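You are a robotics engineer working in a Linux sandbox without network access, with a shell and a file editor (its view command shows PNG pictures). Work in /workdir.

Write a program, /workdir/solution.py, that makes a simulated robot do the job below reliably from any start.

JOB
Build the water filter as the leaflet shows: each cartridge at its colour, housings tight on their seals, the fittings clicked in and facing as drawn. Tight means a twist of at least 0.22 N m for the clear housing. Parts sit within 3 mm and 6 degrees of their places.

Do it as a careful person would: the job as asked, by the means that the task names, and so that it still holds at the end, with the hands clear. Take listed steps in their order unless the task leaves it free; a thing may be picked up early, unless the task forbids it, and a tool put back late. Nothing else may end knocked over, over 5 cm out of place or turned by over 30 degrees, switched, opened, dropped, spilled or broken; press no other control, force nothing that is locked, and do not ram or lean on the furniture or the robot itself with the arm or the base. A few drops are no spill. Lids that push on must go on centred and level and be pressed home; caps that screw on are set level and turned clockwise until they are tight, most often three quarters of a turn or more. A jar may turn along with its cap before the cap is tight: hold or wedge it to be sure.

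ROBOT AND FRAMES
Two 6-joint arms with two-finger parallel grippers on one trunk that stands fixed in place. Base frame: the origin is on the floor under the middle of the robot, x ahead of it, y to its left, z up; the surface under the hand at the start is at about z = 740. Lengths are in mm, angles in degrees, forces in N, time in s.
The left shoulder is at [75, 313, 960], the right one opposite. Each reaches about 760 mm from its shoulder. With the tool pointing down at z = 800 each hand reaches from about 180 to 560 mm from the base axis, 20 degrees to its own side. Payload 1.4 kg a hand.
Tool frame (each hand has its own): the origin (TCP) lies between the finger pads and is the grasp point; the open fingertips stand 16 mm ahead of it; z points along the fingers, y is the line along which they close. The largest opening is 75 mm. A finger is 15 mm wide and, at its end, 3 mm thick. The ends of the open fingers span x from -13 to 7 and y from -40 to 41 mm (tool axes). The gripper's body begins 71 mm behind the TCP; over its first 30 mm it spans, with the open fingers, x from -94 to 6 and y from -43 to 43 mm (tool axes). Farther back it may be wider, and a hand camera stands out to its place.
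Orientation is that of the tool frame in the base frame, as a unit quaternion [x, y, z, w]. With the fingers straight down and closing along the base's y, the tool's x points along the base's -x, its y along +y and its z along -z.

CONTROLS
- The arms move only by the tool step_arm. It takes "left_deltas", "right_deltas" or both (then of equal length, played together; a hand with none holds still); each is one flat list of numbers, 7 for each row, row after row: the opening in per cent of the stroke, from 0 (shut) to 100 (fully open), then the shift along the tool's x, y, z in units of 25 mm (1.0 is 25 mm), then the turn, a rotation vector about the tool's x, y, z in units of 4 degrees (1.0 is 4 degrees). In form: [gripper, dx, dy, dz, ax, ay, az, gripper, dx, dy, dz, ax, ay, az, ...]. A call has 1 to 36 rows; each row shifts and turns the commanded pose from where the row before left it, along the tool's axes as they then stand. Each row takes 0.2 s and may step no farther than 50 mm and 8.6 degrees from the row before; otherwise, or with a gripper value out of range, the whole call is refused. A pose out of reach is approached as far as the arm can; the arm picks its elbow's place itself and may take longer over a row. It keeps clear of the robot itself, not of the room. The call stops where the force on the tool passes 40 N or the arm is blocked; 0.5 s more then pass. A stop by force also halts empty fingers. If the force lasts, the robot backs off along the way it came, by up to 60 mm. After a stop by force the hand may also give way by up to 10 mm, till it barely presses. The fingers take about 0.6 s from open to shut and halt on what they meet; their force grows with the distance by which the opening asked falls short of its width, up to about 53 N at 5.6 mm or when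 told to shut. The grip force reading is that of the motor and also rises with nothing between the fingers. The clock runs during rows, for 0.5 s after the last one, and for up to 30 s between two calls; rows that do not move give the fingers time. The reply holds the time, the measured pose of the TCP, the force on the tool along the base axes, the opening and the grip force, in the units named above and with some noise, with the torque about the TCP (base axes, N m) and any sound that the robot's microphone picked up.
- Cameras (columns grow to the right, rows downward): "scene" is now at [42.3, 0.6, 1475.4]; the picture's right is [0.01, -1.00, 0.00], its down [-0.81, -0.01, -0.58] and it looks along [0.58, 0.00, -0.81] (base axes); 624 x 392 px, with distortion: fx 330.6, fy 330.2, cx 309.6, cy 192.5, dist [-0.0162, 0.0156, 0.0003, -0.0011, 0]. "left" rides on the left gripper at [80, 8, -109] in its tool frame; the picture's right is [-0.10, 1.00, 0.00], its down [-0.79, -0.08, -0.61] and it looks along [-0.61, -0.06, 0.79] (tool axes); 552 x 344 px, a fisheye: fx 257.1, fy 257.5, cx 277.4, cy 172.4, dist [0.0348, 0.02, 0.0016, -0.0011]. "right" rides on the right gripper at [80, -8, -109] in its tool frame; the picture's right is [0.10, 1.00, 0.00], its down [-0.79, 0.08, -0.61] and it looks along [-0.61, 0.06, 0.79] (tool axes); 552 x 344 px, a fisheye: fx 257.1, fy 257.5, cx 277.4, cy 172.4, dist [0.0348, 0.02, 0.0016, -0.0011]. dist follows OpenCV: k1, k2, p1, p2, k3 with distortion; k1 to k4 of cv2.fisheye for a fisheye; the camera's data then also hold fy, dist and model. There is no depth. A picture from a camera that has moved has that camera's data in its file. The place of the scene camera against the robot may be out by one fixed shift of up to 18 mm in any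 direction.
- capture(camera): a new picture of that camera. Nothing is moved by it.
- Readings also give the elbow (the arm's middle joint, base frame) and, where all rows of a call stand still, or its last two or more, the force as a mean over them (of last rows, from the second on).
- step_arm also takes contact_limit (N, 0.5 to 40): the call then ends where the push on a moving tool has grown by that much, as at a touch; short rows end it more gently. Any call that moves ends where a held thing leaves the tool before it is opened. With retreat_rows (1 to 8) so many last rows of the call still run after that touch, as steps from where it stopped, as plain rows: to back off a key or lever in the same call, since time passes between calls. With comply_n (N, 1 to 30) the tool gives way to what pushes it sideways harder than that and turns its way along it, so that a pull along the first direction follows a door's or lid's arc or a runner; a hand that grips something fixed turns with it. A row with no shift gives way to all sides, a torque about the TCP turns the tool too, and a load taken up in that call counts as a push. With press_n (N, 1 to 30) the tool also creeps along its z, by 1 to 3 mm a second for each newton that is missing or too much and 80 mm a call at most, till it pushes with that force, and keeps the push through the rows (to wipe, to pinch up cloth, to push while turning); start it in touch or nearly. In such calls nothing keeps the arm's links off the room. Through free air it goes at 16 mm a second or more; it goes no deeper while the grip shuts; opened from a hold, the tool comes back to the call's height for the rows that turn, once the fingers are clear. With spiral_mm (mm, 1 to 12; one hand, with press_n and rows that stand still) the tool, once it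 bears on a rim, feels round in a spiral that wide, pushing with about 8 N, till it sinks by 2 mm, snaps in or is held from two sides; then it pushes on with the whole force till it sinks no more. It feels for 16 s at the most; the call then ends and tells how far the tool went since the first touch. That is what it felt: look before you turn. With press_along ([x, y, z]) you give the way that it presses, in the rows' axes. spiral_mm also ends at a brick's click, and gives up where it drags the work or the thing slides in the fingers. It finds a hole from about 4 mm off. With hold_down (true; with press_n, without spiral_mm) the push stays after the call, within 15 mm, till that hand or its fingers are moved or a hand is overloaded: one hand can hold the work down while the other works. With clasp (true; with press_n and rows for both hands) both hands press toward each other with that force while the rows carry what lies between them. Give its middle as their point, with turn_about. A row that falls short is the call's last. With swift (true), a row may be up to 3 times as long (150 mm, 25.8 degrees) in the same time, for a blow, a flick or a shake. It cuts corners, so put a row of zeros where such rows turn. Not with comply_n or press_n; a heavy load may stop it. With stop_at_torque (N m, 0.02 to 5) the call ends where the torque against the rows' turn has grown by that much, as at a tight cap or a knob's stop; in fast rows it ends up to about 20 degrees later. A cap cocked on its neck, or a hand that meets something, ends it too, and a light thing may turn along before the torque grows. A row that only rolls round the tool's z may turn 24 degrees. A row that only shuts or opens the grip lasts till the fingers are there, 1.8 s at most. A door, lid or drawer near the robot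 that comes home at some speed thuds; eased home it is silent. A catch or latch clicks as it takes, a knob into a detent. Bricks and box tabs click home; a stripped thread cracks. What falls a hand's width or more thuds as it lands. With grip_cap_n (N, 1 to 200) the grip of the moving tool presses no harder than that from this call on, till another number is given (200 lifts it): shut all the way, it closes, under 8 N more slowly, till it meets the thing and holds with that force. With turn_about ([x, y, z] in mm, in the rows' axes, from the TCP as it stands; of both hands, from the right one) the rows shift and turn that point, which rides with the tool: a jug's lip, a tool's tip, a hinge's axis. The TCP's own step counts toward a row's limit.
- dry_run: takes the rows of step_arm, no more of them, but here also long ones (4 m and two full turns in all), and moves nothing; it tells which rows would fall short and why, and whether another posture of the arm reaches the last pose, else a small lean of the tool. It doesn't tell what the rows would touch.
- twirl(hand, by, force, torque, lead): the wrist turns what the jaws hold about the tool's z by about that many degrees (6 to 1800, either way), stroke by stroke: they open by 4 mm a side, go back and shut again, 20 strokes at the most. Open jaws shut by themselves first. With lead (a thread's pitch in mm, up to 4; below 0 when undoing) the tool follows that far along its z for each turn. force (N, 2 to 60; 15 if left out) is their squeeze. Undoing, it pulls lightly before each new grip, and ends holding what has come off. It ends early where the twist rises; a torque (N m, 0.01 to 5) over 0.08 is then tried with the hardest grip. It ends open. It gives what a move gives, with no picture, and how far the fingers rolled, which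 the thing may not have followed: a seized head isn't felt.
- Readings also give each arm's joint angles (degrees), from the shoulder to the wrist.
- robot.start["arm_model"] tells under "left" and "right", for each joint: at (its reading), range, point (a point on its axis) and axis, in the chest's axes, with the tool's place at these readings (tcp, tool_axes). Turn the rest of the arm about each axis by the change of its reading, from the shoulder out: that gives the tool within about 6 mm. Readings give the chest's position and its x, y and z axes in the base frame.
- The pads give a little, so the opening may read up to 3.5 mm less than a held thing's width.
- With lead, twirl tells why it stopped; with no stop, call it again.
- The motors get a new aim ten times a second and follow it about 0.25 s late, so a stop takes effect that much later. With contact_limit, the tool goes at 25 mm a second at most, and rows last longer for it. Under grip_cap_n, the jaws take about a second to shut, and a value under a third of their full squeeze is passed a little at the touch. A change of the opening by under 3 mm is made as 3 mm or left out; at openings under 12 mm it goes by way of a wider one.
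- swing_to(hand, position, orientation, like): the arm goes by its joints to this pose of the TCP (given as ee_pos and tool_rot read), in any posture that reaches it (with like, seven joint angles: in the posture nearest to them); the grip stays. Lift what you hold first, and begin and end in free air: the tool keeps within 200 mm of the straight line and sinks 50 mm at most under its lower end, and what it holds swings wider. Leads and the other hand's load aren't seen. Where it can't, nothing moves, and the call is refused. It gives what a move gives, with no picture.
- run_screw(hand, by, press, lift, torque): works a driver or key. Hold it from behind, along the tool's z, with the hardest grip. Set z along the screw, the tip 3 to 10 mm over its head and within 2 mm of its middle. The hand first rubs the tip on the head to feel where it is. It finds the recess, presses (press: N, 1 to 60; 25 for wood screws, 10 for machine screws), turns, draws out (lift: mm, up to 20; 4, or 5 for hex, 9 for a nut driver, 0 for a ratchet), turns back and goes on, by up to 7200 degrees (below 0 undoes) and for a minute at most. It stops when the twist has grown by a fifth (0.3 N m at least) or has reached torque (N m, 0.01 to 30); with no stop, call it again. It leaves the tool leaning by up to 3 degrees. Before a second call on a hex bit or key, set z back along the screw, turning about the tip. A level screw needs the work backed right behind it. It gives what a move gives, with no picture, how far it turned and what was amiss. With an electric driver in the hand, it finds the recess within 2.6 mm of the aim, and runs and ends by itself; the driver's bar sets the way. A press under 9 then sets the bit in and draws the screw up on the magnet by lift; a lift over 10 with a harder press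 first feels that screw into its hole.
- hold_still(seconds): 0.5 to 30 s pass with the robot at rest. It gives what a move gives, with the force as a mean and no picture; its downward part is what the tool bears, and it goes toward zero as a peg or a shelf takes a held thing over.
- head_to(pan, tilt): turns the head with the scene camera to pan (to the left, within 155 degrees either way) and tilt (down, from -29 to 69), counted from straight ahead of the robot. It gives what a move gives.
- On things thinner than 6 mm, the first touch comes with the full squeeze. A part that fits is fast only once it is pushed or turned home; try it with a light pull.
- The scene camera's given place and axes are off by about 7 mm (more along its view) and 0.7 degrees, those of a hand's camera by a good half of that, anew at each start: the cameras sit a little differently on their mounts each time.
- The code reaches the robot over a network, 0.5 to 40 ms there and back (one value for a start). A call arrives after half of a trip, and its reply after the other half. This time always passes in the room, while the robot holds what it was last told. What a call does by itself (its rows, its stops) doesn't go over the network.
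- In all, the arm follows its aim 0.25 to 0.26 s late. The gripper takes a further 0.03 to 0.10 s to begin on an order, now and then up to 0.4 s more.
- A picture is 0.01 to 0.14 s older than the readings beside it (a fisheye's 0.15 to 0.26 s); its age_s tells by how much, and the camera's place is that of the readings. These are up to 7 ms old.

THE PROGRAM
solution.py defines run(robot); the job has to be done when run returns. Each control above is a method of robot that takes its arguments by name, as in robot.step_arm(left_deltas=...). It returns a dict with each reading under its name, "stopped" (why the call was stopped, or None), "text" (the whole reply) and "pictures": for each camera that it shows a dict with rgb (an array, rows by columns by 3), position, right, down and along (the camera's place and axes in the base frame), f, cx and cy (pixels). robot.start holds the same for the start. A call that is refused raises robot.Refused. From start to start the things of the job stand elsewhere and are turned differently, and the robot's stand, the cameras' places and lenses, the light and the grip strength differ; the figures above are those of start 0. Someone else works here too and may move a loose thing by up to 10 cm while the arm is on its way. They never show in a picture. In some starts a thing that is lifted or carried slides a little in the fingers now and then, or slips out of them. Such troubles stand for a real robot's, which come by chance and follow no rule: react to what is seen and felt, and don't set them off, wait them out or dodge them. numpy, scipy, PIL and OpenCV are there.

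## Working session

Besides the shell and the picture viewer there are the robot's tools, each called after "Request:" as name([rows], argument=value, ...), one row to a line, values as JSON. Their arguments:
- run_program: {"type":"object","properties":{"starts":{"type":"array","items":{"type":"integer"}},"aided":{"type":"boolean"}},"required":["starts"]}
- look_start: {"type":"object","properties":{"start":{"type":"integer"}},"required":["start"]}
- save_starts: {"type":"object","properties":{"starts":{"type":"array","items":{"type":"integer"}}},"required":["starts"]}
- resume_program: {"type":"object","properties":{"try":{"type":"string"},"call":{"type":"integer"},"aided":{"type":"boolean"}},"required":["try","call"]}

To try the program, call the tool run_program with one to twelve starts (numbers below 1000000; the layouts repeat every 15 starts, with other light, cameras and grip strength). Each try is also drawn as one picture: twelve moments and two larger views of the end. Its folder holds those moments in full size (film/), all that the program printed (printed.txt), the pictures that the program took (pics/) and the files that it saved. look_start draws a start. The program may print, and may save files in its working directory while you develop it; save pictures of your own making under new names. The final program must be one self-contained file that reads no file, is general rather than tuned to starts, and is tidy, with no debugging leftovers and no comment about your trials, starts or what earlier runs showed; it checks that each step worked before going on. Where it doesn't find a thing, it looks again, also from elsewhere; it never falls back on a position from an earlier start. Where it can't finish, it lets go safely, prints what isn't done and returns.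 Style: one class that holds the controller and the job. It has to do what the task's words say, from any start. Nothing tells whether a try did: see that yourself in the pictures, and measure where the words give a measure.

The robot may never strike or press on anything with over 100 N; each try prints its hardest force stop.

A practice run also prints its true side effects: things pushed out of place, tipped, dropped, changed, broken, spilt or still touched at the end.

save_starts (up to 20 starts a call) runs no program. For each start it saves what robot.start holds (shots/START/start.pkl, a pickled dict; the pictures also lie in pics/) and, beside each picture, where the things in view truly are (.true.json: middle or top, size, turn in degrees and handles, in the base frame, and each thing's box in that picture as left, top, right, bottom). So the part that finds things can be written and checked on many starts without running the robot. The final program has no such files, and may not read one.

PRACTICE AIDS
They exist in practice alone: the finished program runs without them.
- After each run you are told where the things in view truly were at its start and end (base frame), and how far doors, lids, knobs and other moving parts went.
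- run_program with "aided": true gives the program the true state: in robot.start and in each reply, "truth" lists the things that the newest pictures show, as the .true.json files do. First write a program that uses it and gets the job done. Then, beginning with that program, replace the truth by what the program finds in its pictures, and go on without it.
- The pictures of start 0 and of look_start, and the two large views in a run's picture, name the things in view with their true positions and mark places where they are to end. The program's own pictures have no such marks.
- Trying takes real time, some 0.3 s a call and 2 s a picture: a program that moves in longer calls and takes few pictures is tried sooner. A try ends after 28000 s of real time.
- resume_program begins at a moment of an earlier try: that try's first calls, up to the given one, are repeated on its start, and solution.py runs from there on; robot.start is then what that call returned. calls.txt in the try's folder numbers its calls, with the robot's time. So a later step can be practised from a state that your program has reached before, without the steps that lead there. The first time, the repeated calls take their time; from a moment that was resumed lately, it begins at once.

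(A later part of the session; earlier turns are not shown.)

```bash
cd /workdir; cat src/m_class.py
```

```text
class Trouble(Exception):
    """A step did not work."""


class Stopped(Trouble):
    """The robot ended a move early."""


class FilterBuilder:
    def __init__(self, robot):
        self.robot = robot
        self.arms = {hand: make_arm(robot.start, hand) for hand in ("left", "right")}
        self.sightings = []
        self.things = {}
        self.parts = []
        self.heard = ""
        self.read(robot.start)

    # ------------------------------------------------------------ moving

    def read(self, reply):
        self.reply = reply
        self.heard += reply.get("heard") or ""
        for arm in self.arms.values():
            joints = np.array(reply[arm.name + "_joint angles"])[JOINTS]
            T, J = jacobian(arm, joints)
            finer = np.linalg.solve(J[:3] @ J[:3].T + 12 * np.eye(3), reply[arm.name + "_ee_pos"] - T[:3, 3])
            joints = joints + J[:3].T @ finer
            arm.way = np.where(np.abs(joints - arm.joints) > .15, np.sign(joints - arm.joints), arm.way)
            arm.joints, arm.width = joints, reply[arm.name + "_width"]

    def true_joints(self, arm):
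        return arm.joints + misreading(arm.errors, weight_torques(arm, arm.joints), arm.way)

    def tool(self, arm):
        """Where the tool truly is."""
        return chain(arm.true, self.true_joints(arm))[0]

    def readings_for(self, arm, poses):
        """What the joints will read when the tool is at each of these poses."""
        joints, out = self.true_joints(arm), []
        for T in poses:
            joints, miss = solve(arm.true, T, joints)
            if miss > 3:
                raise Trouble(f"the {arm.name} arm cannot reach {T[:3, 3].round()}")
            out.append(joints - misreading(arm.errors, weight_torques(arm, joints), arm.way))
        return out

    def send(self, arm, aims, rest=0, **options):
        """Plays the motors' aims, given as joint angles."""
        rows, last = [], chain(arm, arm.aim)[0]
        for aim in aims:
            for T in between(last, chain(arm, aim)[0], 45, 8):
                step = gap(np.eye(4), inverse(last) @ T)
                rows.append([arm.opening / .75, *step[:3] / 25, *step[3:] / 4])
                arm.aim, last = aim, T
        rows += [[arm.opening / .75, 0, 0, 0, 0, 0, 0]] * rest
        for i in range(0, len(rows), 36):
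            deltas = {arm.name + "_deltas": np.ravel(rows[i:i + 36]).tolist()}
            self.read(self.robot.step_arm(**deltas, **options))
            if self.reply["stopped"]:
                why = self.reply["stopped"]
                self.relax(arm)
                raise Stopped(why)

    def relax(self, arm):
        """Puts the motors' aim where the arm is."""
        T = chain(arm, arm.joints)[0]
        arm.aim = arm.joints
        self.read(self.robot.swing_to(hand=arm.name, position=T[:3, 3].tolist(),
                                      orientation=Rotation.from_matrix(T[:3, :3]).as_quat().tolist()))

    def follow(self, arm, poses, push=0, rest=0, **options):
        """Leads the tool through the poses, making up for friction and pushing down with that force."""
        aims, last, way = [], arm.joints, np.zeros(6)
        push -= arm.held.kind.weight if arm.held else 0
        point = arm.held.in_hand[:3, 3] if arm.held else np.zeros(3)
        for joints in self.readings_for(arm, poses):
            way = np.clip(way + (joints - last) / .15, -1, 1)
            aims.append(joints + FRICTION * way + pushing_lag(arm, joints, point, push))
            last = joints
        self.send(arm, aims, rest, **options)

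    def move(self, arm, *poses, step=30, turn=6, **options):
        path = [self.tool(arm)]
        for T in poses:
            path += between(path[-1], T, step, turn)
        self.follow(arm, path[1:], **options)

    def settle(self, arm, T, within=.6, height=2.5, about=(0, 0, 0), tries=10):
        """Creeps up on the pose until the tool's point about is there, at last with the wrist alone."""
        for attempt in range(tries + 1):
            now, J = jacobian(arm.true, self.true_joints(arm))
            error = np.r_[carry(T, about) - carry(now, about), gap(now, T)[3:]]
            miss = np.linalg.norm(error[:2])
            if attempt == tries or (miss < within and abs(error[2]) < height and np.abs(error[3:]).max() < 1.2):
                return miss
            J = lever(carry(now, about) - now[:3, 3]) @ J
            weights = np.array([1, 1, within / height, .5, .5, .5])
            for free in ([3, 4, 5], [0, 3, 4, 5], [0, 2, 3, 4, 5], [0, 1, 2, 3, 4, 5]):
                step = np.zeros(6)
                step[free] = np.linalg.lstsq((J * weights[:, None])[:, free], error * weights, rcond=None)[0]
                if np.linalg.norm((error - J @ step) * weights) < .8 * within:
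                    break
            way, lag = np.sign(step), arm.aim - arm.joints
            onward = np.maximum(lag * way, .7 * FRICTION) * way
            self.send(arm, [np.where(np.abs(step) > .03, arm.joints + step + onward, arm.joints + .5 * lag)], rest=1)

    def grip(self, arm, opening, force=200):
        arm.opening = float(np.clip(opening, 0, 75))
        self.send(arm, [], rest=2, grip_cap_n=force)

    # ------------------------------------------------------------ keeping clear

    def solids(self, but=None):
        """The parts that stand about, as upright cylinders (x, y, z0, z1, r)."""
        return [solid for part in self.parts if part is not but and part.state != "held"
                for solid in stand(part.pose, part.kind.solids)]

    def clearance(self, points, but=None):
        """The least distance of these points from the table and all that is on it."""
        least = points[:, 2].min() - TABLE
        for name, half in (("base", (190, 55, DECK)), ("left", (120, 135, 12)), ("right", (120, 110, 12))):
            outside = np.abs(carry(inverse(self.things[name]), points)) - half
            least = min(least, (np.linalg.norm(np.maximum(outside, 0), axis=1) + np.minimum(outside.max(1), 0)).min())
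        for x, y, z0, z1, r in self.solids(but) + stand(self.things["base"], BASE_SOLIDS):
            a, b = np.hypot(points[:, 0] - x, points[:, 1] - y) - r, np.maximum(points[:, 2] - z1, z0 - points[:, 2])
            least = min(least, (np.hypot(np.maximum(a, 0), np.maximum(b, 0)) + np.minimum(np.maximum(a, b), 0)).min())
        return least

    def reaches(self, arm, poses, bent=36):
        """Whether the arm takes all these poses with its elbow so far bent and room left in every joint."""
        joints = np.array([0, 35, 80, 20, 90, 0.0])
        for T in poses:
            joints, miss = solve(arm.true, T, joints)
            if miss > .5 or joints[2] < bent or np.abs(joints[:, None] - arm.limits).min() < 4:
                return False
        return True

    def highest(self, arm, T, level):
        """T raised to the level, or as near to it as the arm reaches."""
        for z in np.arange(level, T[2, 3], -15):
            if self.reaches(arm, [shifted(T, (z - T[2, 3]) * UP)]):
                return shifted(T, (z - T[2, 3]) * UP)
        return T

    def travel(self, arm, goal):
        """Goes up, across and down to the goal, as low as is clear with what the hand holds."""
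        self.relax(arm)
        here, points = self.tool(arm), gripper_points(max(arm.width, arm.opening))
        if arm.held:
            load = [r * spokes(10) + (x, y, z) for x, y, z0, z1, r in arm.held.kind.solids
                    for z in np.linspace(z0, z1, 2 + int((z1 - z0) / 30))]
            points = np.r_[points, carry(arm.held.in_hand, np.concatenate(load))]
        best = 4, None
        for rise, detour in sorted(product(range(0, 260, 20), (0, 70, 140)), key=sum):
            level = max(here[2, 3], goal[2, 3]) + rise
            lane = []
            for T in (here, goal):
                inward = (arm.points[0] - T[:3, 3]) * (1, 1, 0)
                by = np.clip(np.linalg.norm(inward) - 300, 0, detour)
                lane.append(shifted(T, (level - T[2, 3]) * UP + by * unit(inward)))
            if not self.reaches(arm, [lane[0], nudge(lane[0], gap(*lane) / 2), lane[1]]):
                continue
            route = [self.highest(arm, here, level), *lane, self.highest(arm, goal, level)]
            room = min(self.clearance(carry(T, points)) for a, b in zip(route, route[1:]) for T in between(a, b, 20))
            if room > best[0]:
                best = room, route
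            if room > 20:
                break
        route = best[1]
        if route is None:
            raise Trouble(f"the {arm.name} arm has no clear way to {goal[:3, 3].round()}")
        if route[0][2, 3] - here[2, 3] > 10:
            self.move(arm, route[0])
        self.move(arm, *route[1:])
        if route[-1][2, 3] - goal[2, 3] > 1:
            self.move(arm, goal, step=20)

    def park(self, arm):
        self.travel(arm, tool_at((320, 430 * arm.side, 1000), 20 * arm.side, 30))

    # ------------------------------------------------------------ seeing

    def picture(self, camera):
        return self.robot.capture(camera=camera)["pictures"][camera]

    def look(self, arm):
        self.send(arm, [], rest=1)
        tool = self.tool(arm)
        view = make_view(self.picture(arm.name), tool @ arm.seat)
        view.hidden = gripper_cover(view, tool, arm.width)
        return view

    def overview(self):
        picture = self.picture("scene")
        camera = pose(picture["position"])
        camera[:3, :3] = Rotation.from_matrix(np.transpose([picture[k] for k in ("right", "down", "along")])).as_matrix()
        return make_view(picture, camera)

    def viewpoint(self, arm, target, distance, yaw=0, pitch=10, lean=0):
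        """The tool pose that shows the target clear of the fingers, from that far."""
        T = tool_at((0, 0, 0), yaw, pitch, lean)
        return shifted(T, target - carry(T, arm.camera[:3, 3] + distance * unit((-.33, -.04 * arm.side, .94))))

    def inspect(self, arm, target, turn=0):
        """A picture of the target from as steeply above as the arm safely gets."""
        yaw, points = heading(target - arm.points[0]) + turn, gripper_points(75)
        for distance, pitch in sorted(product(range(220, 400, 30), range(0, 60, 10)), key=lambda c: c[0] + 4 * c[1]):
            T = self.viewpoint(arm, target, distance, yaw, pitch)
            if T[2, 3] > TABLE + 190 and self.clearance(carry(T, points)) > 25 and self.reaches(arm, [T], 45):
                self.travel(arm, T)
                return self.look(arm)
        raise Trouble(f"the {arm.name} hand cannot look at {target.round()}")

    def search(self, view, model, T, span, step, yaws, spread, keep=5, lifts=(0,), reaches=(6, 4, 3, 2, 2)):
        """The best fit of the model near T."""
        poses = scan(view, model, [nudge(T, (0, 0, z, 0, 0, yaw)) for yaw in yaws for z in lifts], span, step, keep)
        return max((fit([view], model, guess, spread, reaches) for guess in poses), key=lambda found: found.hits)

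    def survey(self):
        view = self.overview()
        for name, y in (("base", 0), ("left", 340), ("right", -340)):
            found = self.search(view, FIXTURES[name], upright(480, y, TABLE, -90), 170, 5, range(-32, 33, 4),
                                (10, 10, .01, .01, .01, 5))
            self.things[name] = upright(*found.pose[:2, 3], TABLE, heading(found.pose[:3, 0]))

    def seat_camera(self, arm):
        """Finds how the camera sits on the hand from the outline of the fingers."""
        self.move(arm, tool_at((330, 300 * arm.side, 990), 0, 15), tool_at((450, 300 * arm.side, 1000), 0, 60), rest=1)
        view, model = make_view(self.picture(arm.name), arm.camera), finger_model(arm.width)
        spread, rest = (3, 3, 3, .35, .35, .35), np.eye(4)
        tries = [fit([view], model, pose((.8 * a, b, .6 * a)), spread, (4, 3), rest)
                 for a, b in product((-10, -5, 0, 5, 10), repeat=2)]
        found = fit([view], model, max(tries, key=lambda f: f.hits).pose, spread, (3, 2, 2), rest)
        self.sightings.append(sighting(arm, arm.camera, found, None))
        calibrate(list(self.arms.values()), self.sightings, self.things)
        return found

    def sight(self, arm, name, x, distance, yaw, pitch, lean):
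        """Looks at the base or a board from one more side and improves the calibration."""
        T = self.things[name]
        self.move(arm, self.viewpoint(arm, carry(T, (x * arm.side, -10, 20)), distance, yaw * arm.side, pitch, lean * arm.side))
        view = self.look(arm)
        found = self.search(view, FIXTURES[name], T, 42, 3, (-6, -3, 0, 3, 6), (20, 20, 20, 5, 5, 5), 8, (-15, 0, 15),
                            (10, 8, 6, 4, 3, 2, 2))
        self.sightings.append(sighting(arm, view.camera, found, name))
        calibrate(list(self.arms.values()), self.sightings, self.things)
        view.sighting = self.sightings[-1]
        return view, found

    def get_bearings(self):
        views = {}
        for arm in self.arms.values():
            self.move(arm, tool_at((260, 440 * arm.side, 990)))
        self.survey()
        for hand, arm in self.arms.items():
            self.seat_camera(arm)
            for name, *place in CALIBRATION_VIEWS:
                view, found = self.sight(arm, name or hand, *place)
                if not name:
                    views.setdefault(hand, []).append(view)
            self.move(arm, tool_at((260, 440 * arm.side, 990)))
        for hand, arm in self.arms.items():
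            for view in views[hand]:
                s = view.sighting
                view.camera = chain(arm.true, s.joints + misreading(arm.errors, s.torques, s.way))[0] @ arm.seat
        return views
```

```bash
cd /workdir; cat src/n_job.py; cat devb.py dbg.py off.py solution.py
```

```text
    def colour_of(self, views, T):
        """The colour of a cartridge at this pose."""
        colours = []
        for view in views:
            pixels = project(view, carry(T, spaced(20 * UP, 85 * UP, 12)))
            colours += list(sample(view.rgb, pixels[None])[0][in_sight(view, pixels)])
        r, g, b = np.median(colours, 0) + 5 if colours else (0, 0, 0)
        return "orange" if r > 1.9 * g else "black" if g < 55 else "white"

    def find(self, kind, views, around, span, count):
        """Up to count upright parts of this kind, the best seen first."""
        T = upright(*around[:2, 3], TABLE + kind.rest, heading(around[:3, 0]))
        turned = [nudge(T, (0, 0, 0, 0, 0, yaw)) @ pose(turn=(0, kind.droop, 0)) for yaw in ((0,) if kind.round else (-15, 0, 15))]
        guesses = [G for view in views[1::2] for G in scan(view, kind.model, turned, span, 2.5, 8)]
        spread = (4, 4, 2, .5, .5, .01 if kind.round else 8)
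        out = []
        for found in sorted((fit(views, kind.model, G, spread, (4, 3, 2, 2)) for G in guesses), key=lambda f: -f.share):
            if found.share < .36 or any(np.linalg.norm(gap(found.pose, T)[:2]) < 15 for T in out):
                continue
            if "cartridge" not in kind.name or self.colour_of(views, found.pose) in kind.name:
                out.append(found.pose)
        return out[:count]

    def take_stock(self, views):
        for kind in KINDS.values():
            count = sum(name == kind.name for name, _ in STEPS)
            for T in self.find(kind, views[kind.hand], self.things[kind.hand], 170, count):
                self.parts.append(Record(kind=kind, pose=T, state="loose", in_hand=None))

    def locate(self, part, views):
        """Refines a standing part's pose from these pictures, the newest last."""
        kind = part.kind
        spread = (3, 3, 1.5, .5, .5, .01 if kind.round else 4)
        views[-1].solids = self.solids(part)
        guess = self.search(views[-1], kind.model, part.pose, 9, 1.5, (0,), spread, 3).pose
        found = fit(views, kind.model, guess, spread, (3, 2, 2), part.pose)
        share = fit(views[-1:], kind.model, found.pose, spread, (2, 2)).share
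        self.say("locate", kind.name, share, gap(part.pose, found.pose))
        self.show(views[-1], [(kind.model, found.pose)], "locate")
        if share < .36:
            raise Trouble(f"the {kind.name} is not where it was")
        part.pose = found.pose

    def check_base(self, arm, view):
        view.solids = self.solids() + (stand(arm.held.pose, arm.held.kind.solids) if arm.held else [])
        found = fit([view], BASE, self.things["base"], (2, 2, 1, .15, .15, .4), (5, 4, 3, 2, 2))
        self.say("base", found.share, found.count, gap(self.things["base"], found.pose))
        return found.pose if found.count > 60 and found.share > .3 else self.things["base"]

    # ------------------------------------------------------------ handling

    def hold_pose(self, kind, T, yaw, pitch):
        """The tool's pose for holding a part that is at T."""
        if kind.round:
            return tool_at(carry(T, kind.grip), yaw, pitch) @ pose((0, 0, -kind.depth))
        return T @ tool_at(kind.grip, 90, pitch) @ pose((0, 0, -kind.depth))

    def backed_off(self, tool, by=50):
        return shifted(tool @ pose((0, 0, -by)), .2 * by * UP)

    def room_for(self, part, tools):
        """How far the open hand stays from other things, its fingertips aside."""
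        points = gripper_points(part.kind.gape)
        return min(self.clearance(carry(tool, points[points[:, 2] < -11]), part) for tool in tools)

    def best_yaw(self, arm, part, T, pitch, rise):
        """The best way to face a part at T with the hand at this pitch, and its cost."""
        ahead, options = heading(T[:3, 3] - arm.points[0]), []
        for turn in range(-56, 57, 8) if part.kind.round else (0,):
            tool = self.hold_pose(part.kind, T, ahead + turn, pitch)
            poses = [self.backed_off(tool), self.backed_off(tool, 25), tool, shifted(tool, rise * UP)]
            room = self.room_for(part, poses)
            if room > 2:
                options.append((abs(turn) / 10 + max(0, 15 - room) ** 2 / 8, ahead + turn, poses))
        for bent, extra in ((58, 0), (50, 3), (38, 8)):
            for cost, yaw, poses in sorted(options, key=lambda option: option[0])[:5]:
                if self.reaches(arm, poses, bent):
                    return cost + extra, yaw
        return np.inf, None

    def plan(self, arm, part, goal):
        """How the hand is to hold the part where it is and at its goal."""
        kind, options = part.kind, []
        for i, pitch in enumerate(kind.pitches):
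            there, yaw_there = self.best_yaw(arm, part, goal, pitch, kind.entry + 18)
            here, yaw_here = self.best_yaw(arm, part, part.pose, pitch, 40) if there < np.inf else (np.inf, 0)
            options.append(Record(cost=here + there + i, pitch=pitch, pick=yaw_here, put=yaw_there))
        best = min(options, key=lambda option: option.cost)
        if best.cost == np.inf:
            raise Trouble(f"the {kind.name} cannot be reached")
        return best

    def pick(self, arm, part, goal):
        """Takes the part and lifts it. Returns the planned way of holding it."""
        kind = part.kind
        arm.opening = kind.gape
        views = [self.inspect(arm, carry(part.pose, (0, 0, kind.solids[0][3] / 2)))]
        self.locate(part, views)
        way = self.plan(arm, part, goal)
        self.say("plan", kind.name, way)
        self.travel(arm, self.backed_off(self.hold_pose(kind, part.pose, way.pick, way.pitch)))
        self.locate(part, views + [self.look(arm)])
        T = part.pose @ pose((0, 0, 7)) @ pose(turn=(0, -kind.droop, 0)) @ pose((0, 0, -7))
        T = upright(*T[:3, 3], heading(T[:3, 0]))
        tool = self.hold_pose(kind, T, way.pick, way.pitch)
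        self.move(arm, self.backed_off(tool, 10), step=12)
        self.move(arm, tool, step=5)
        miss = self.settle(arm, tool, .7)
        self.grip(arm, 0, kind.squeeze)
        self.say("gripped", miss, gap(tool, self.tool(arm)), arm.width, self.reply[arm.name + "_finger_force"])
        part.in_hand, part.state, arm.held = inverse(self.tool(arm)) @ T, "held", part
        part.in_hand[1, 3] -= carry(part.in_hand, kind.grip)[1]
        self.send(arm, [arm.joints])
        self.move(arm, shifted(self.tool(arm), 32 * UP), step=4)
        self.check_hold(arm, self.look(arm))
        return way

    def check_hold(self, arm, view):
        """Makes sure that the hand has its part, and sees how it sits there."""
        part, kind, tool = arm.held, arm.held.kind, self.tool(arm)
        part.pose = tool @ part.in_hand
        if kind.name == "seal" and 20 < arm.width < 50:
            return
        if abs(arm.width - kind.width) > 5:
            raise Trouble(f"the {kind.name} is not in the hand")
        grip = carry(part.pose, kind.grip)
        play = lever(part.pose[:3, 3] - grip) @ np.kron(np.eye(2), tool[:3, :3]) * (1.5, .6, 1.5, .7, 1, .7)
        found = fit([view], kind.model, part.pose, play @ play.T, (4, 3, 2, 2))
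        self.say("in hand", found.share, found.count, gap(part.pose, found.pose), arm.width)
        self.show(view, [(kind.model, found.pose)], "held")
        part.pose, part.in_hand = found.pose, inverse(tool) @ found.pose

    def tool_for(self, arm, T, way):
        """The tool's pose that brings the held part to T."""
        part = arm.held
        in_hand = part.in_hand
        tool = T @ inverse(in_hand)
        if part.kind.round:
            tool = T @ upright(0, 0, 0, wrap(way.put + 90 - heading(tool[:3, 1]))) @ inverse(in_hand)
        return tool

    def height(self, arm, seat):
        """How high the held part is over the seat."""
        return (self.tool(arm) @ arm.held.in_hand)[2, 3] - seat[2, 3]

    def bring(self, arm, place, way):
        """Carries the held part to just over its place. Returns its seat as seen from there."""
        kind, seat = arm.held.kind, self.things["base"] @ place
        self.travel(arm, self.tool_for(arm, shifted(seat, (kind.entry + (26 if kind.name == "seal" else 14)) * UP), way))
        if kind.name == "seal":
            self.move(arm, self.tool_for(arm, shifted(seat, 21 * UP), way), step=4, rest=3)
        view = self.look(arm)
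        self.check_hold(arm, view)
        base = self.check_base(arm, view)
        self.show(view, [(BASE, base), (kind.model, arm.held.pose)], "hover")
        return base @ place

    def lower(self, arm, seat, way):
        """Lets the held part down on its seat, feeling about for the way in where it lands on a rim."""
        kind = arm.held.kind
        axes = upright(0, 0, 0, heading(self.tool(arm)[:3, 2]))
        for hop in HOPS:
            over = shifted(seat, carry(axes, (*np.multiply(hop, kind.hop), kind.entry + 5)))
            tool = self.tool_for(arm, over, way)
            if hop != HOPS[0]:
                self.move(arm, shifted(self.tool(arm), 6 * UP), step=3)
            self.move(arm, tool, step=4)
            miss = self.settle(arm, tool, .25 * kind.hop, 3, arm.held.in_hand[:3, 3])
            self.say("over", hop, miss, self.height(arm, seat) - kind.entry, self.tr(kind.name))
            for push in (0, 1, 2):
                self.move(arm, shifted(tool, -15 * UP), step=1.5, push=push, rest=1)
                self.say("down", push, self.height(arm, seat) - kind.entry, self.F(arm), self.tr(kind.name))
                if self.height(arm, seat) < kind.entry - 4:
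                    break
            else:
                continue
            break
        else:
            raise Trouble(f"the {kind.name} does not go on")
        if kind.entry > 30:
            self.move(arm, self.tool_for(arm, shifted(seat, 14 * UP), way), step=6)
            self.settle(arm, self.tool_for(arm, shifted(seat, 14 * UP), way), 1, 4, arm.held.in_hand[:3, 3], 3)
            tool = self.tool_for(arm, seat, way)
        else:
            tool = shifted(self.tool(arm), -self.height(arm, seat) * UP)
        self.move(arm, shifted(tool, -UP), step=2, push=3, rest=1)
        self.say("seated", self.height(arm, seat), self.F(arm), self.tr(kind.name))

    def click_home(self, arm):
        """Pushes the held fitting down harder and harder until it is heard to click."""
        tool = self.tool(arm)
        for force in range(8, 35, 4):
            if "snap" in self.heard:
                break
            self.follow(arm, [tool], push=force, rest=2)
            self.say("push", force, gap(tool, self.tool(arm)), self.F(arm), self.tr(arm.held.kind.name), self.heard)
        self.send(arm, [arm.joints], rest=1)
        if "snap" not in self.heard:
            self.say(f"the {arm.held.kind.name} does not click")

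    def let_go(self, arm, T):
        part = arm.held
        self.grip(arm, part.kind.gape)
        part.pose, part.state, arm.held = T, "set", None
        self.move(arm, self.backed_off(self.tool(arm)), step=12)

    def strokes_for(self, part):
        """The hand, pitch and range of yaw that give the longest stroke about a housing's axis."""
        options = []
        for arm, pitch in product(self.arms.values(), (30, 37, 44, 51)):
            ahead, run = heading(part.pose[:3, 3] - arm.points[0]), []
            for yaw in ahead + np.arange(-50, 51, 10):
                tool = self.hold_pose(part.kind, part.pose, yaw, pitch)
                free = self.reaches(arm, [tool], 55) and self.room_for(part, [tool, self.backed_off(tool, 30)]) > 9
                run = run + [yaw] if free else []
                if len(run) > 3:
                    options.append((len(run) - pitch / 20 + (arm.name == "right"), arm, pitch, run[-1], run[0]))
        if not options:
            raise Trouble("no hand can turn the housing")
        return max(options, key=lambda option: option[0])[1:]

    def screw_tight(self, part):
        """Turns the housing clockwise by its knob, stroke by stroke, until it is tight twice running."""
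        arm, pitch, first, last = self.strokes_for(part)
        self.say("strokes", arm.name, pitch, first, last)
        self.clear_way(arm)
        arm.opening = part.kind.gape
        views = [self.inspect(arm, carry(part.pose, 90 * UP))]
        self.locate(part, views)

        def at(yaw, lift=0):
            return shifted(self.hold_pose(part.kind, part.pose, yaw, pitch), lift * UP)

        def yaw_now():
            return first + wrap(heading(self.tool(arm)[:3, 1]) - 90 - first)

        self.travel(arm, self.backed_off(at(first), 30))
        top, turned, tight = part.pose[2, 3], 0, 0
        for _ in range(24):
            self.move(arm, at(first), step=5)
            miss = self.settle(arm, at(first), 1.2, 2)
            self.grip(arm, 0)
            self.say("regrip", miss, gap(at(first), self.tool(arm)), arm.width, self.tr("housing"))
            if abs(arm.width - part.kind.width) > 4:
                raise Trouble("the housing's knob is not in the hand")
            for attempt in range(3):
                begin = yaw_now()
                try:
                    self.follow(arm, [at(yaw) for yaw in np.arange(begin - 4, min(last, begin - 13), -4)], push=3, rest=1,
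                                stop_at_torque=TIGHT_TORQUE)
                    tight = 0
                except Stopped:
                    tight = tight + 1 if tight == 0 or begin - yaw_now() < 8 else 1
                turned += begin - yaw_now()
                self.say("stroke", begin - yaw_now(), turned, tight, self.tr("housing"), self.heard)
                if tight != 1 or yaw_now() < last + 10:
                    break
            part.pose[2, 3] = top - 6 * min(turned / 760, 1)
            self.send(arm, [arm.joints])
            self.grip(arm, part.kind.gape)
            if tight > 1:
                self.move(arm, self.backed_off(self.tool(arm)), step=12)
                return arm
            self.follow(arm, [at(yaw, 6) for yaw in np.linspace(yaw_now(), first, 15)])
        raise Trouble("the housing does not get tight")

    def clear_way(self, arm):
        """Takes the other hand aside."""
        for other in self.arms.values():
            if other is not arm and self.tool(other)[1, 3] * other.side < 400:
                self.park(other)

    def install(self, name, place):
        kind = KINDS[name]
        arm = self.arms[kind.hand]
        self.clear_way(arm)
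        part = min((p for p in self.parts if p.kind is kind and p.state == "loose"), key=lambda p: abs(p.pose[1, 3]))
        way = self.pick(arm, part, self.things["base"] @ place)
        seat = self.bring(arm, place, way)
        self.heard = ""
        if name == "seal":
            self.settle(arm, self.tool_for(arm, shifted(seat, 18 * UP), way), .6, 2.5, part.in_hand[:3, 3])
            self.move(arm, self.tool_for(arm, shifted(seat, 3 * UP), way), step=2, rest=2)
        else:
            self.lower(arm, seat, way)
        if kind.clicks:
            self.click_home(arm)
        self.let_go(arm, seat)
        if name == "housing":
            arm = self.screw_tight(part)
        self.show(self.look(arm), [(kind.model, part.pose)], "after")
        self.say("DONE", name, self.tr(name), self.heard)
import importlib, copy, time, traceback
from dbg import *
class Dev(FilterBuilder):
    def __init__(s,robot):
        s.log=[]; s.f=open('out.txt','w'); s.truth=robot.start.get('truth'); s.tag=''; s.shots=[]; s.t0=time.time()
        super().__init__(Counted(robot))
    def say(s,*a):
        print(f"[{s.reply['clock']:.0f}]",*[round(float(x),2) if isinstance(x,(float,np.floating)) else x for x in a],file=s.f,flush=True)
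    def picture(s,camera):
        r=s.robot.capture(camera=camera); p=r['pictures'][camera]
        if r.get('truth'): s.truth=r['truth']
        s.log.append(dict(tag=s.tag,cam=camera,pic=p,truth=r.get('truth'),arms={h:dict(joints=a.joints.copy(),way=a.way.copy(),width=a.width,errors=a.errors.copy()) for h,a in s.arms.items()}))
        return p
    def show(s,view,items,name='',sc=2):
        cv2.imwrite(f'v{len(s.log)-1:03d}_{name}.png',paint(view,items,sc))
    def save(s):
        pickle.dump(dict(log=s.log,start=s.robot.start),open('log.pkl','wb'))
    def tr(s,name,near=None):
        "true pose relative to the true base"
        name={'orange cartridge':'mineral','black cartridge':'carbon','white cartridge':'sediment'}.get(name,name)
        T=s.reply.get('truth') or s.truth
        if not T: return ''
        b=[t for t in T if t['name']=='filter base']; 
        if b: s.tb=b[0]
        B=truthpose(s.tb); c=[t for t in T if name in t['name'] and 'board' not in t['name']]
        return [(carry(inverse(B),t['centre']).round(1).tolist(),t['tilt'],round(wrap(t['yaw']-s.tb['yaw']))) for t in c if np.abs(carry(inverse(B),t['centre'])[0])<215]
    def F(s,a): return np.array(s.reply.get(a.name+'_mean force',s.reply[a.name+'_wrist_force']))
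    def sound(s): return [l for l in s.reply['text'].splitlines() if 'sound' in l.lower() or 'heard' in l.lower() or 'click' in l.lower()]
    def part(s,name,key=None): return min([p for p in s.parts if name in p.kind.name and p.state=='loose'],key=key or (lambda p:0))
    def checkpoint(s,name):
        pickle.dump(dict(arms=s.arms,things=s.things,parts=s.parts,sightings=s.sightings,tb=getattr(s,'tb',None),extra=getattr(s,'extra',None)),open(f'ck_{name}.pkl','wb'))
        s.say('CHECKPOINT',name,'calls',s.robot.n)
    def restore(s,path):
        d=pickle.load(open(path,'rb'))
        for k,v in d.items():
            if v is not None: setattr(s,k,v)
        for p in s.parts: p.kind=KINDS[p.kind.name]
        s.read(s.robot.start)
    def rel(s,name):
        "true (bottom-ish) place relative to the base: nearest to the base"
        return s.tr(name)
class Counted:
    def __init__(s,robot,n=0): s._r=robot; s.n=n; s.start=robot.start; s.Refused=robot.Refused
    def __getattr__(s,k):
        f=getattr(s._r,k)
        def g(**kw):
            s.n+=1
            return f(**kw)
        return g
def _send(s,arm,aims,rest=0,**o):
    j0=arm.joints.copy(); a0=arm.aim.copy()
    try: FilterBuilder.send(s,arm,aims,rest,**o)
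    finally: s.moves.append(dict(hand=arm.name,j0=j0,a0=a0,aims=np.array(aims),j1=arm.joints.copy(),a1=arm.aim.copy(),rest=rest,held=arm.held.kind.name if arm.held else None,tag=s.tag,F=s.reply[arm.name+'_wrist_force'],M=s.reply[arm.name+'_wrist_torque']))
Dev.send=_send; Dev.moves=[]
def _save(s): pickle.dump(dict(log=s.log,start=s.robot.start,moves=s.moves),open('log.pkl','wb'))
Dev.save=_save
Dev.M=lambda s,a: np.array(s.reply[a.name+'_wrist_torque'])
import fb, numpy as np, cv2, pickle
from fb import *
np.set_printoptions(suppress=True,linewidth=220,precision=2)
def paint(view,items,sc=2,gain=1.2,reach=2,box=None):
    im=cv2.resize(np.clip(view.lens['rgb'][...,::-1]*float(gain),0,255).astype(np.uint8),None,fx=sc,fy=sc,interpolation=cv2.INTER_CUBIC).copy()
    hid=cv2.resize(view.hidden.astype(np.uint8),None,fx=sc,fy=sc,interpolation=cv2.INTER_NEAREST)
    cs,_=cv2.findContours(hid,cv2.RETR_LIST,cv2.CHAIN_APPROX_NONE); cv2.drawContours(im,cs,-1,(90,90,0),1)
    allp=[]
    for model,T in items:
        m=measure(view,model,T,reach)
        for q,o,off,w in zip(m.pixels,m.out,m.offset,m.weight):
            a=tuple((((q+.5)*sc-.5)*16).round().astype(int).tolist()); b=tuple((((q+o*off+.5)*sc-.5)*16).round().astype(int).tolist())
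            if w>.3: cv2.line(im,a,b,(255,0,255),1,cv2.LINE_AA,4)
            cv2.circle(im,a,14,(0,255,0) if w>.3 else (0,0,255),-1,cv2.LINE_AA,4); allp.append(q)
    if box and allp:
        c=(np.min(allp,0)+np.max(allp,0))/2*sc
        im=cv2.getRectSubPix(im,(box,box),(float(round(c[0])),float(round(c[1]))))
    return im[::-1,::-1] if view.lens['model']=='fisheye' else im
def truthpose(t,dz=0): return upright(*t['centre'][:2],t['foot_top_z'][0]+dz,t['yaw'])
def grid(ims,cols):
    h=max(i.shape[0] for i in ims);w=max(i.shape[1] for i in ims); W=np.zeros((h*((len(ims)+cols-1)//cols),w*cols,3),np.uint8)
    for k,im in enumerate(ims): W[k//cols*h:k//cols*h+im.shape[0],k%cols*w:k%cols*w+im.shape[1]]=im
    return W
def logview(L,i):
    e=L['log'][i]; h=e['cam']; arm=make_arm(L['start'],h); a=e['arms'][h]
    arm.joints,arm.way,arm.width=a['joints'],a['way'],a['width']; set_errors(arm,a['errors'])
    tool=chain(arm.true,arm.joints+misreading(arm.errors,weight_torques(arm,arm.joints),arm.way))[0]
    v=make_view(e['pic'],tool@arm.seat); v.hidden=gripper_cover(v,tool,arm.width); v.tool=tool; v.truth=e['truth']; v.arm=arm
    return v
"offline builder from the truth of a saved start"
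import json,glob
from dbg import *
class Off(FilterBuilder):
    def __init__(s,n):
        st=pickle.load(open(f'shots/{n}/start.pkl','rb'))
        class R: start=st
        super().__init__(R)
        s.T=json.load(open(glob.glob(f'shots/{n}/**/*scene*.true.json',recursive=True)[0]))
        if isinstance(s.T,dict): s.T=s.T.get('things',s.T)
        for t in s.T:
            nm=t['name']
            k={'filter base':'base','cartridge board':'left','housing board':'right'}.get(nm)
            if k: s.things[k]=upright(*t['centre'][:2],TABLE,t['yaw'])
        for hand,items in (('left',[('seal',(-84,-90)),('seal',(0,-90)),('seal',(84,-90))]),('right',[])): pass
        for t in s.T:
            nm={'red seal':'seal','sediment cartridge':'white cartridge','carbon cartridge':'black cartridge','mineral cartridge':'orange cartridge','clear housing':'housing','inlet elbow':'elbow','pressure gauge':'gauge','swan-neck spout':'spout','tap wheel':'wheel'}.get(t['name'])
            if nm:
                T=upright(*t['centre'][:2],TABLE+KINDS[nm].rest,t['yaw'])@pose(({'spout':-26,'elbow':8.5}.get(nm,0),0,0))
                s.parts.append(Record(kind=KINDS[nm],pose=T,state='loose',in_hand=None))
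    def say(s,*a): pass
    def upto(s,k):
        for name,at in STEPS[:k]:
            p=min((p for p in s.parts if p.kind.name==name and p.state=='loose'),key=lambda p:abs(p.pose[1,3]))
            p.pose=s.things['base']@pose(at); p.state='set'
import sys; sys.path.insert(0,'/workdir')
from devb import *
def run(robot):
    d=Dev(robot); d.restore('/workdir/runs/036_start7/ck_hover.pkl'); d.robot.n=782
    try:
        arm=d.arms['right']; way,seat=d.extra; part=arm.held
        d.say({k:v[:3,3] for k,v in d.things.items()})
        for dv in (-4,):
            S=seat@pose((1,dv,0))
            tool=d.tool_for(arm,shifted(S,14*UP),way)
            d.move(arm,tool,step=3)
            miss=d.settle(arm,tool,.4,2,part.in_hand[:3,3])
            here=lambda:(inverse(seat)@d.tool(arm)@part.in_hand)[:3,3].round(1)
            d.say('over',dv,here(),d.tr('wheel'))
            d.move(arm,shifted(tool,-5*UP),step=1,rest=1); d.say('  down',here(),d.F(arm))
        for f in (2,4,7,10,13,16,19,22,25,28):
            d.follow(arm,[d.tool(arm)],push=f,rest=2); d.say('  push',f,here(),d.F(arm),d.tr('wheel'),d.heard,arm.aim-arm.joints)
            if d.heard: break
        d.send(arm,[arm.joints],rest=1); d.let_go(arm,seat); d.say(d.tr('wheel'))
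        name,at=STEPS[12]; d.install(name,pose(at))
    except Exception: d.say(traceback.format_exc()[-300:])
    finally: d.save()
```

```bash
cd /workdir; ls runs | tail -5; ls runs/037_start7; cat runs/037_start7/out.txt; cat t32.py; cat t26.py; cat t28.py; cat mont.py
```

```text
033_start7
034_start7
035_start7
036_start7
037_start7
calls.txt
film
film.png
log.pkl
out.txt
pics
printed.txt
solution.py
v000_locate.png
v001_locate.png
v002_held.png
v003_held.png
v003_hover.png
v004_after.png
[1090] {'base': array([509.99,  -2.42, 740.88]), 'left': array([456.9 , 336.91, 740.15]), 'right': array([ 465.15, -345.59,  740.15])}
[1095] over -4 [ 0.9 -3.8 14.7] [([159.3, -27.0, 74.0], 0, 29)]
[1097]   down [ 0.6 -3.9  8.8] [ 0.3 -0.5  0.4]
[1098]   push 2 [ 0.7 -4.4  8.5] [-0.1  -0.56  1.63] [([160.3, -27.1, 68.0], 0, 29)]  [ 0.02  0.67  0.43  1.56  0.07 -0.02]
[1100]   push 4 [ 1.1 -5.   7.7] [ 0.48 -0.29  2.77] [([160.3, -27.1, 68.0], 0, 29)]  [ 0.02  1.24  0.91  3.08  0.05 -0.02]
[1101]   push 7 [ 2.3 -5.3  6.9] [1.5  0.4  5.21] [([160.3, -27.1, 68.0], 0, 29)]  [ 0.14  2.16  1.61  5.45  0.08 -0.03]
[1102]   push 10 [ 2.9 -6.9  2.5] [3.68 1.24 4.17] [([160.3, -27.1, 65.0], 0, 29)]  [0.01 2.67 2.06 8.19 0.13 0.05]
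[1103]   push 13 [ 3.1 -7.6 -3.4] [2.52 0.7  8.54] [([160.3, -27.1, 60.0], 0, 29)]  [-0.    3.09  2.49  9.32  0.15 -0.06]
[1104]   push 16 [ 2.4 -7.6 -4.4] [ 0.14 -0.22 13.37] [([160.3, -27.1, 60.0], 0, 29)]  [-0.07  4.59  2.7   8.89  0.16 -0.16]
[1105]   push 19 [ 2.7 -7.6 -5.2] [-2.4  -0.51 16.95] [([160.3, -27.1, 59.0], 1, 29)]  [0.04 5.32 2.92 8.73 0.19 0.03]
[1106]   push 22 [ 1.9 -7.5 -6.1] [-2.62 -1.71 18.94] [([160.3, -27.1, 59.0], 0, 29)] snap [-0.1   5.99  3.13  8.79  0.11 -0.18]
[1110] [([160.3, -27.1, 59.0], 0, 28)]
[1121] locate gauge 0.82 [-2.16 -0.9  -0.55  0.01  0.28  0.19]
[1121] plan gauge namespace(cost=np.float64(4.693768464641334), pitch=40, pick=np.float64(-2.0732587644685183), put=np.float64(-19.57607875769087))
[1126] locate gauge 0.86 [-0.89  0.15  3.35 -0.06 -0.21  0.34]
[1135] gripped 0.52 [ 0.47 -0.54 -0.55  0.11 -0.22 -0.14] 38.9 53.6
[1138] in hand 0.78 44 [ 2.97 -0.24 -0.89 -0.15 -0.77 -0.14] 38.9
[1143] in hand 0.9 44 [ 0.66  0.12 -0.14 -0.02 -0.17 -0.04] 38.9
[1143] base 0.71 107 [ 0.85 -0.74  0.24 -0.03  0.08 -0.12]
[1149] over (0, 0) 0.28 3.2 [([-159.2, -29.2, 82.0], 1, 1)]
[1152] down 0 -10.8 [ 0.3 -0.2  0.2] [([-159.2, -29.2, 69.0], 1, 1)]
[1153] seated 0.14 [-1.8  1.   9.3] [([-159.1, -28.2, 68.0], 1, 1)]
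[1154] push 8 [-0.57 -0.39 -0.2  -0.    0.16 -0.1 ] [-1.09  0.76  8.09] [([-159.1, -28.2, 68.0], 1, 1)] 
[1155] push 12 [-0.83  0.27 -0.85  0.01  0.21 -0.03] [-0.31  0.25 11.64] [([-159.1, -28.2, 68.0], 1, 1)] 
[1156] push 16 [-2.12  1.3  -1.98  0.11  0.65  0.01] [-1.18  0.17 14.3 ] [([-159.1, -28.2, 68.0], 1, 1)] 
[1157] push 20 [-2.46  1.58 -2.43  0.19  0.64  0.04] [-1.37 -0.59 17.34] [([-159.1, -28.2, 68.0], 1, 1)] 
[1158] push 24 [-2.62  2.32 -3.51  0.3   0.65  0.14] [-5.27  1.21 20.16] [([-159.2, -29.2, 67.0], 0, 1)] snap
[1163] DONE gauge [([-159.2, -29.2, 67.0], 0, 1)] snap
from dbg import *
ck=pickle.load(open('runs/035_start7/ck_10.pkl','rb'))
ims=[]
for run,pairs in (('035_start7',((0,1),(5,6),(10,11))),('036_start7',((0,1),)),('037_start7',((0,1),))):
    L=pickle.load(open(f'runs/{run}/log.pkl','rb'))
    for i,j in pairs:
        vs=[logview(L,i),logview(L,j),logview(L,j+1)]; h=vs[0].arm.name; B=ck['things'][h]; o=[]
        for v in vs:
            f=fit([v],FIXTURES[h],B,(5,5,4,.5,.5,1),(8,6,4,3,2,2))
            P=carry(B,(0,-20,25)); 
            sd=np.sqrt(np.diag(np.linalg.inv(f.information*4+np.diag(np.array([5,5,4,.5,.5,1.])**-2))))
            print(run,h,v.arm.joints[1:4].round(),'share %.2f n %d'%(f.share,f.count),gap(B,f.pose),'sd',sd[:3])
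            if v is vs[1]: ims.append(cv2.resize(paint(v,[(FIXTURES[h],f.pose)]),None,fx=.45,fy=.45,interpolation=cv2.INTER_AREA))
        print()
cv2.imwrite('tmp/m.png',grid(ims,3))
import sys
from dbg import *
L=pickle.load(open(f'runs/{sys.argv[1]}/log.pkl','rb')); M=L['moves']
arms={h:make_arm(L['start'],h) for h in('left','right')}
a,b=int(sys.argv[2]),int(sys.argv[3]) if len(sys.argv)>3 else None
for i,m in list(enumerate(M))[a:b]:
    arm=arms[m['hand']]
    print(i,m['hand'][0],len(m['aims']),m['rest'],'j',m['j1'].round(1),'dj',(m['j1']-m['j0']).round(2),'lag',(m['a1']-m['j1']).round(2),'dp',gap(chain(arm,m['j0'])[0],chain(arm,m['j1'])[0])[:3].round(1),m['F'])
from off import *
for n in range(15):
    o=Off(n); out=[]
    for k,(name,at) in enumerate(STEPS):
        kind=KINDS[name]; arm=o.arms[kind.hand]
        ps=[p for p in o.parts if p.kind is kind and p.state=='loose']
        if not ps: out.append('-'); continue
        p=min(ps,key=lambda p:abs(p.pose[1,3])); goal=o.things['base']@pose(at)
        try:
            w=o.plan(arm,p,goal); j=solve(arm.true,o.hold_pose(kind,goal,w.put,w.pitch),np.array([0,35,80,20,90,0.0]))[0]
            out.append(f'{name[:2]} p{w.pitch} c{w.cost:.0f} j{j[2]:.0f}')
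        except Trouble as e: out.append(f'{name[:2]} XXX')
        p.pose=goal; p.state='set'
    print(n,*out,sep='|')
import sys,cv2,numpy as np
# mont.py out cols scale flip files...
out,cols,sc,flip=sys.argv[1],int(sys.argv[2]),float(sys.argv[3]),int(sys.argv[4])
ims=[]
for f in sys.argv[5:]:
    im=cv2.imread(f)
    if flip: im=im[::-1,::-1]
    im=cv2.resize(im,None,fx=sc,fy=sc,interpolation=cv2.INTER_CUBIC if sc>1 else cv2.INTER_AREA).copy()
    cv2.putText(im,f.split('/')[-1][:-4],(4,14),0,0.45,(0,255,255),1)
    ims.append(im)
h=max(i.shape[0] for i in ims);w=max(i.shape[1] for i in ims)
rows=(len(ims)+cols-1)//cols
W=np.zeros((h*rows,w*cols,3),np.uint8)
for k,im in enumerate(ims): W[k//cols*h:k//cols*h+im.shape[0],k%cols*w:k%cols*w+im.shape[1]]=im
cv2.imwrite(out,W)
```

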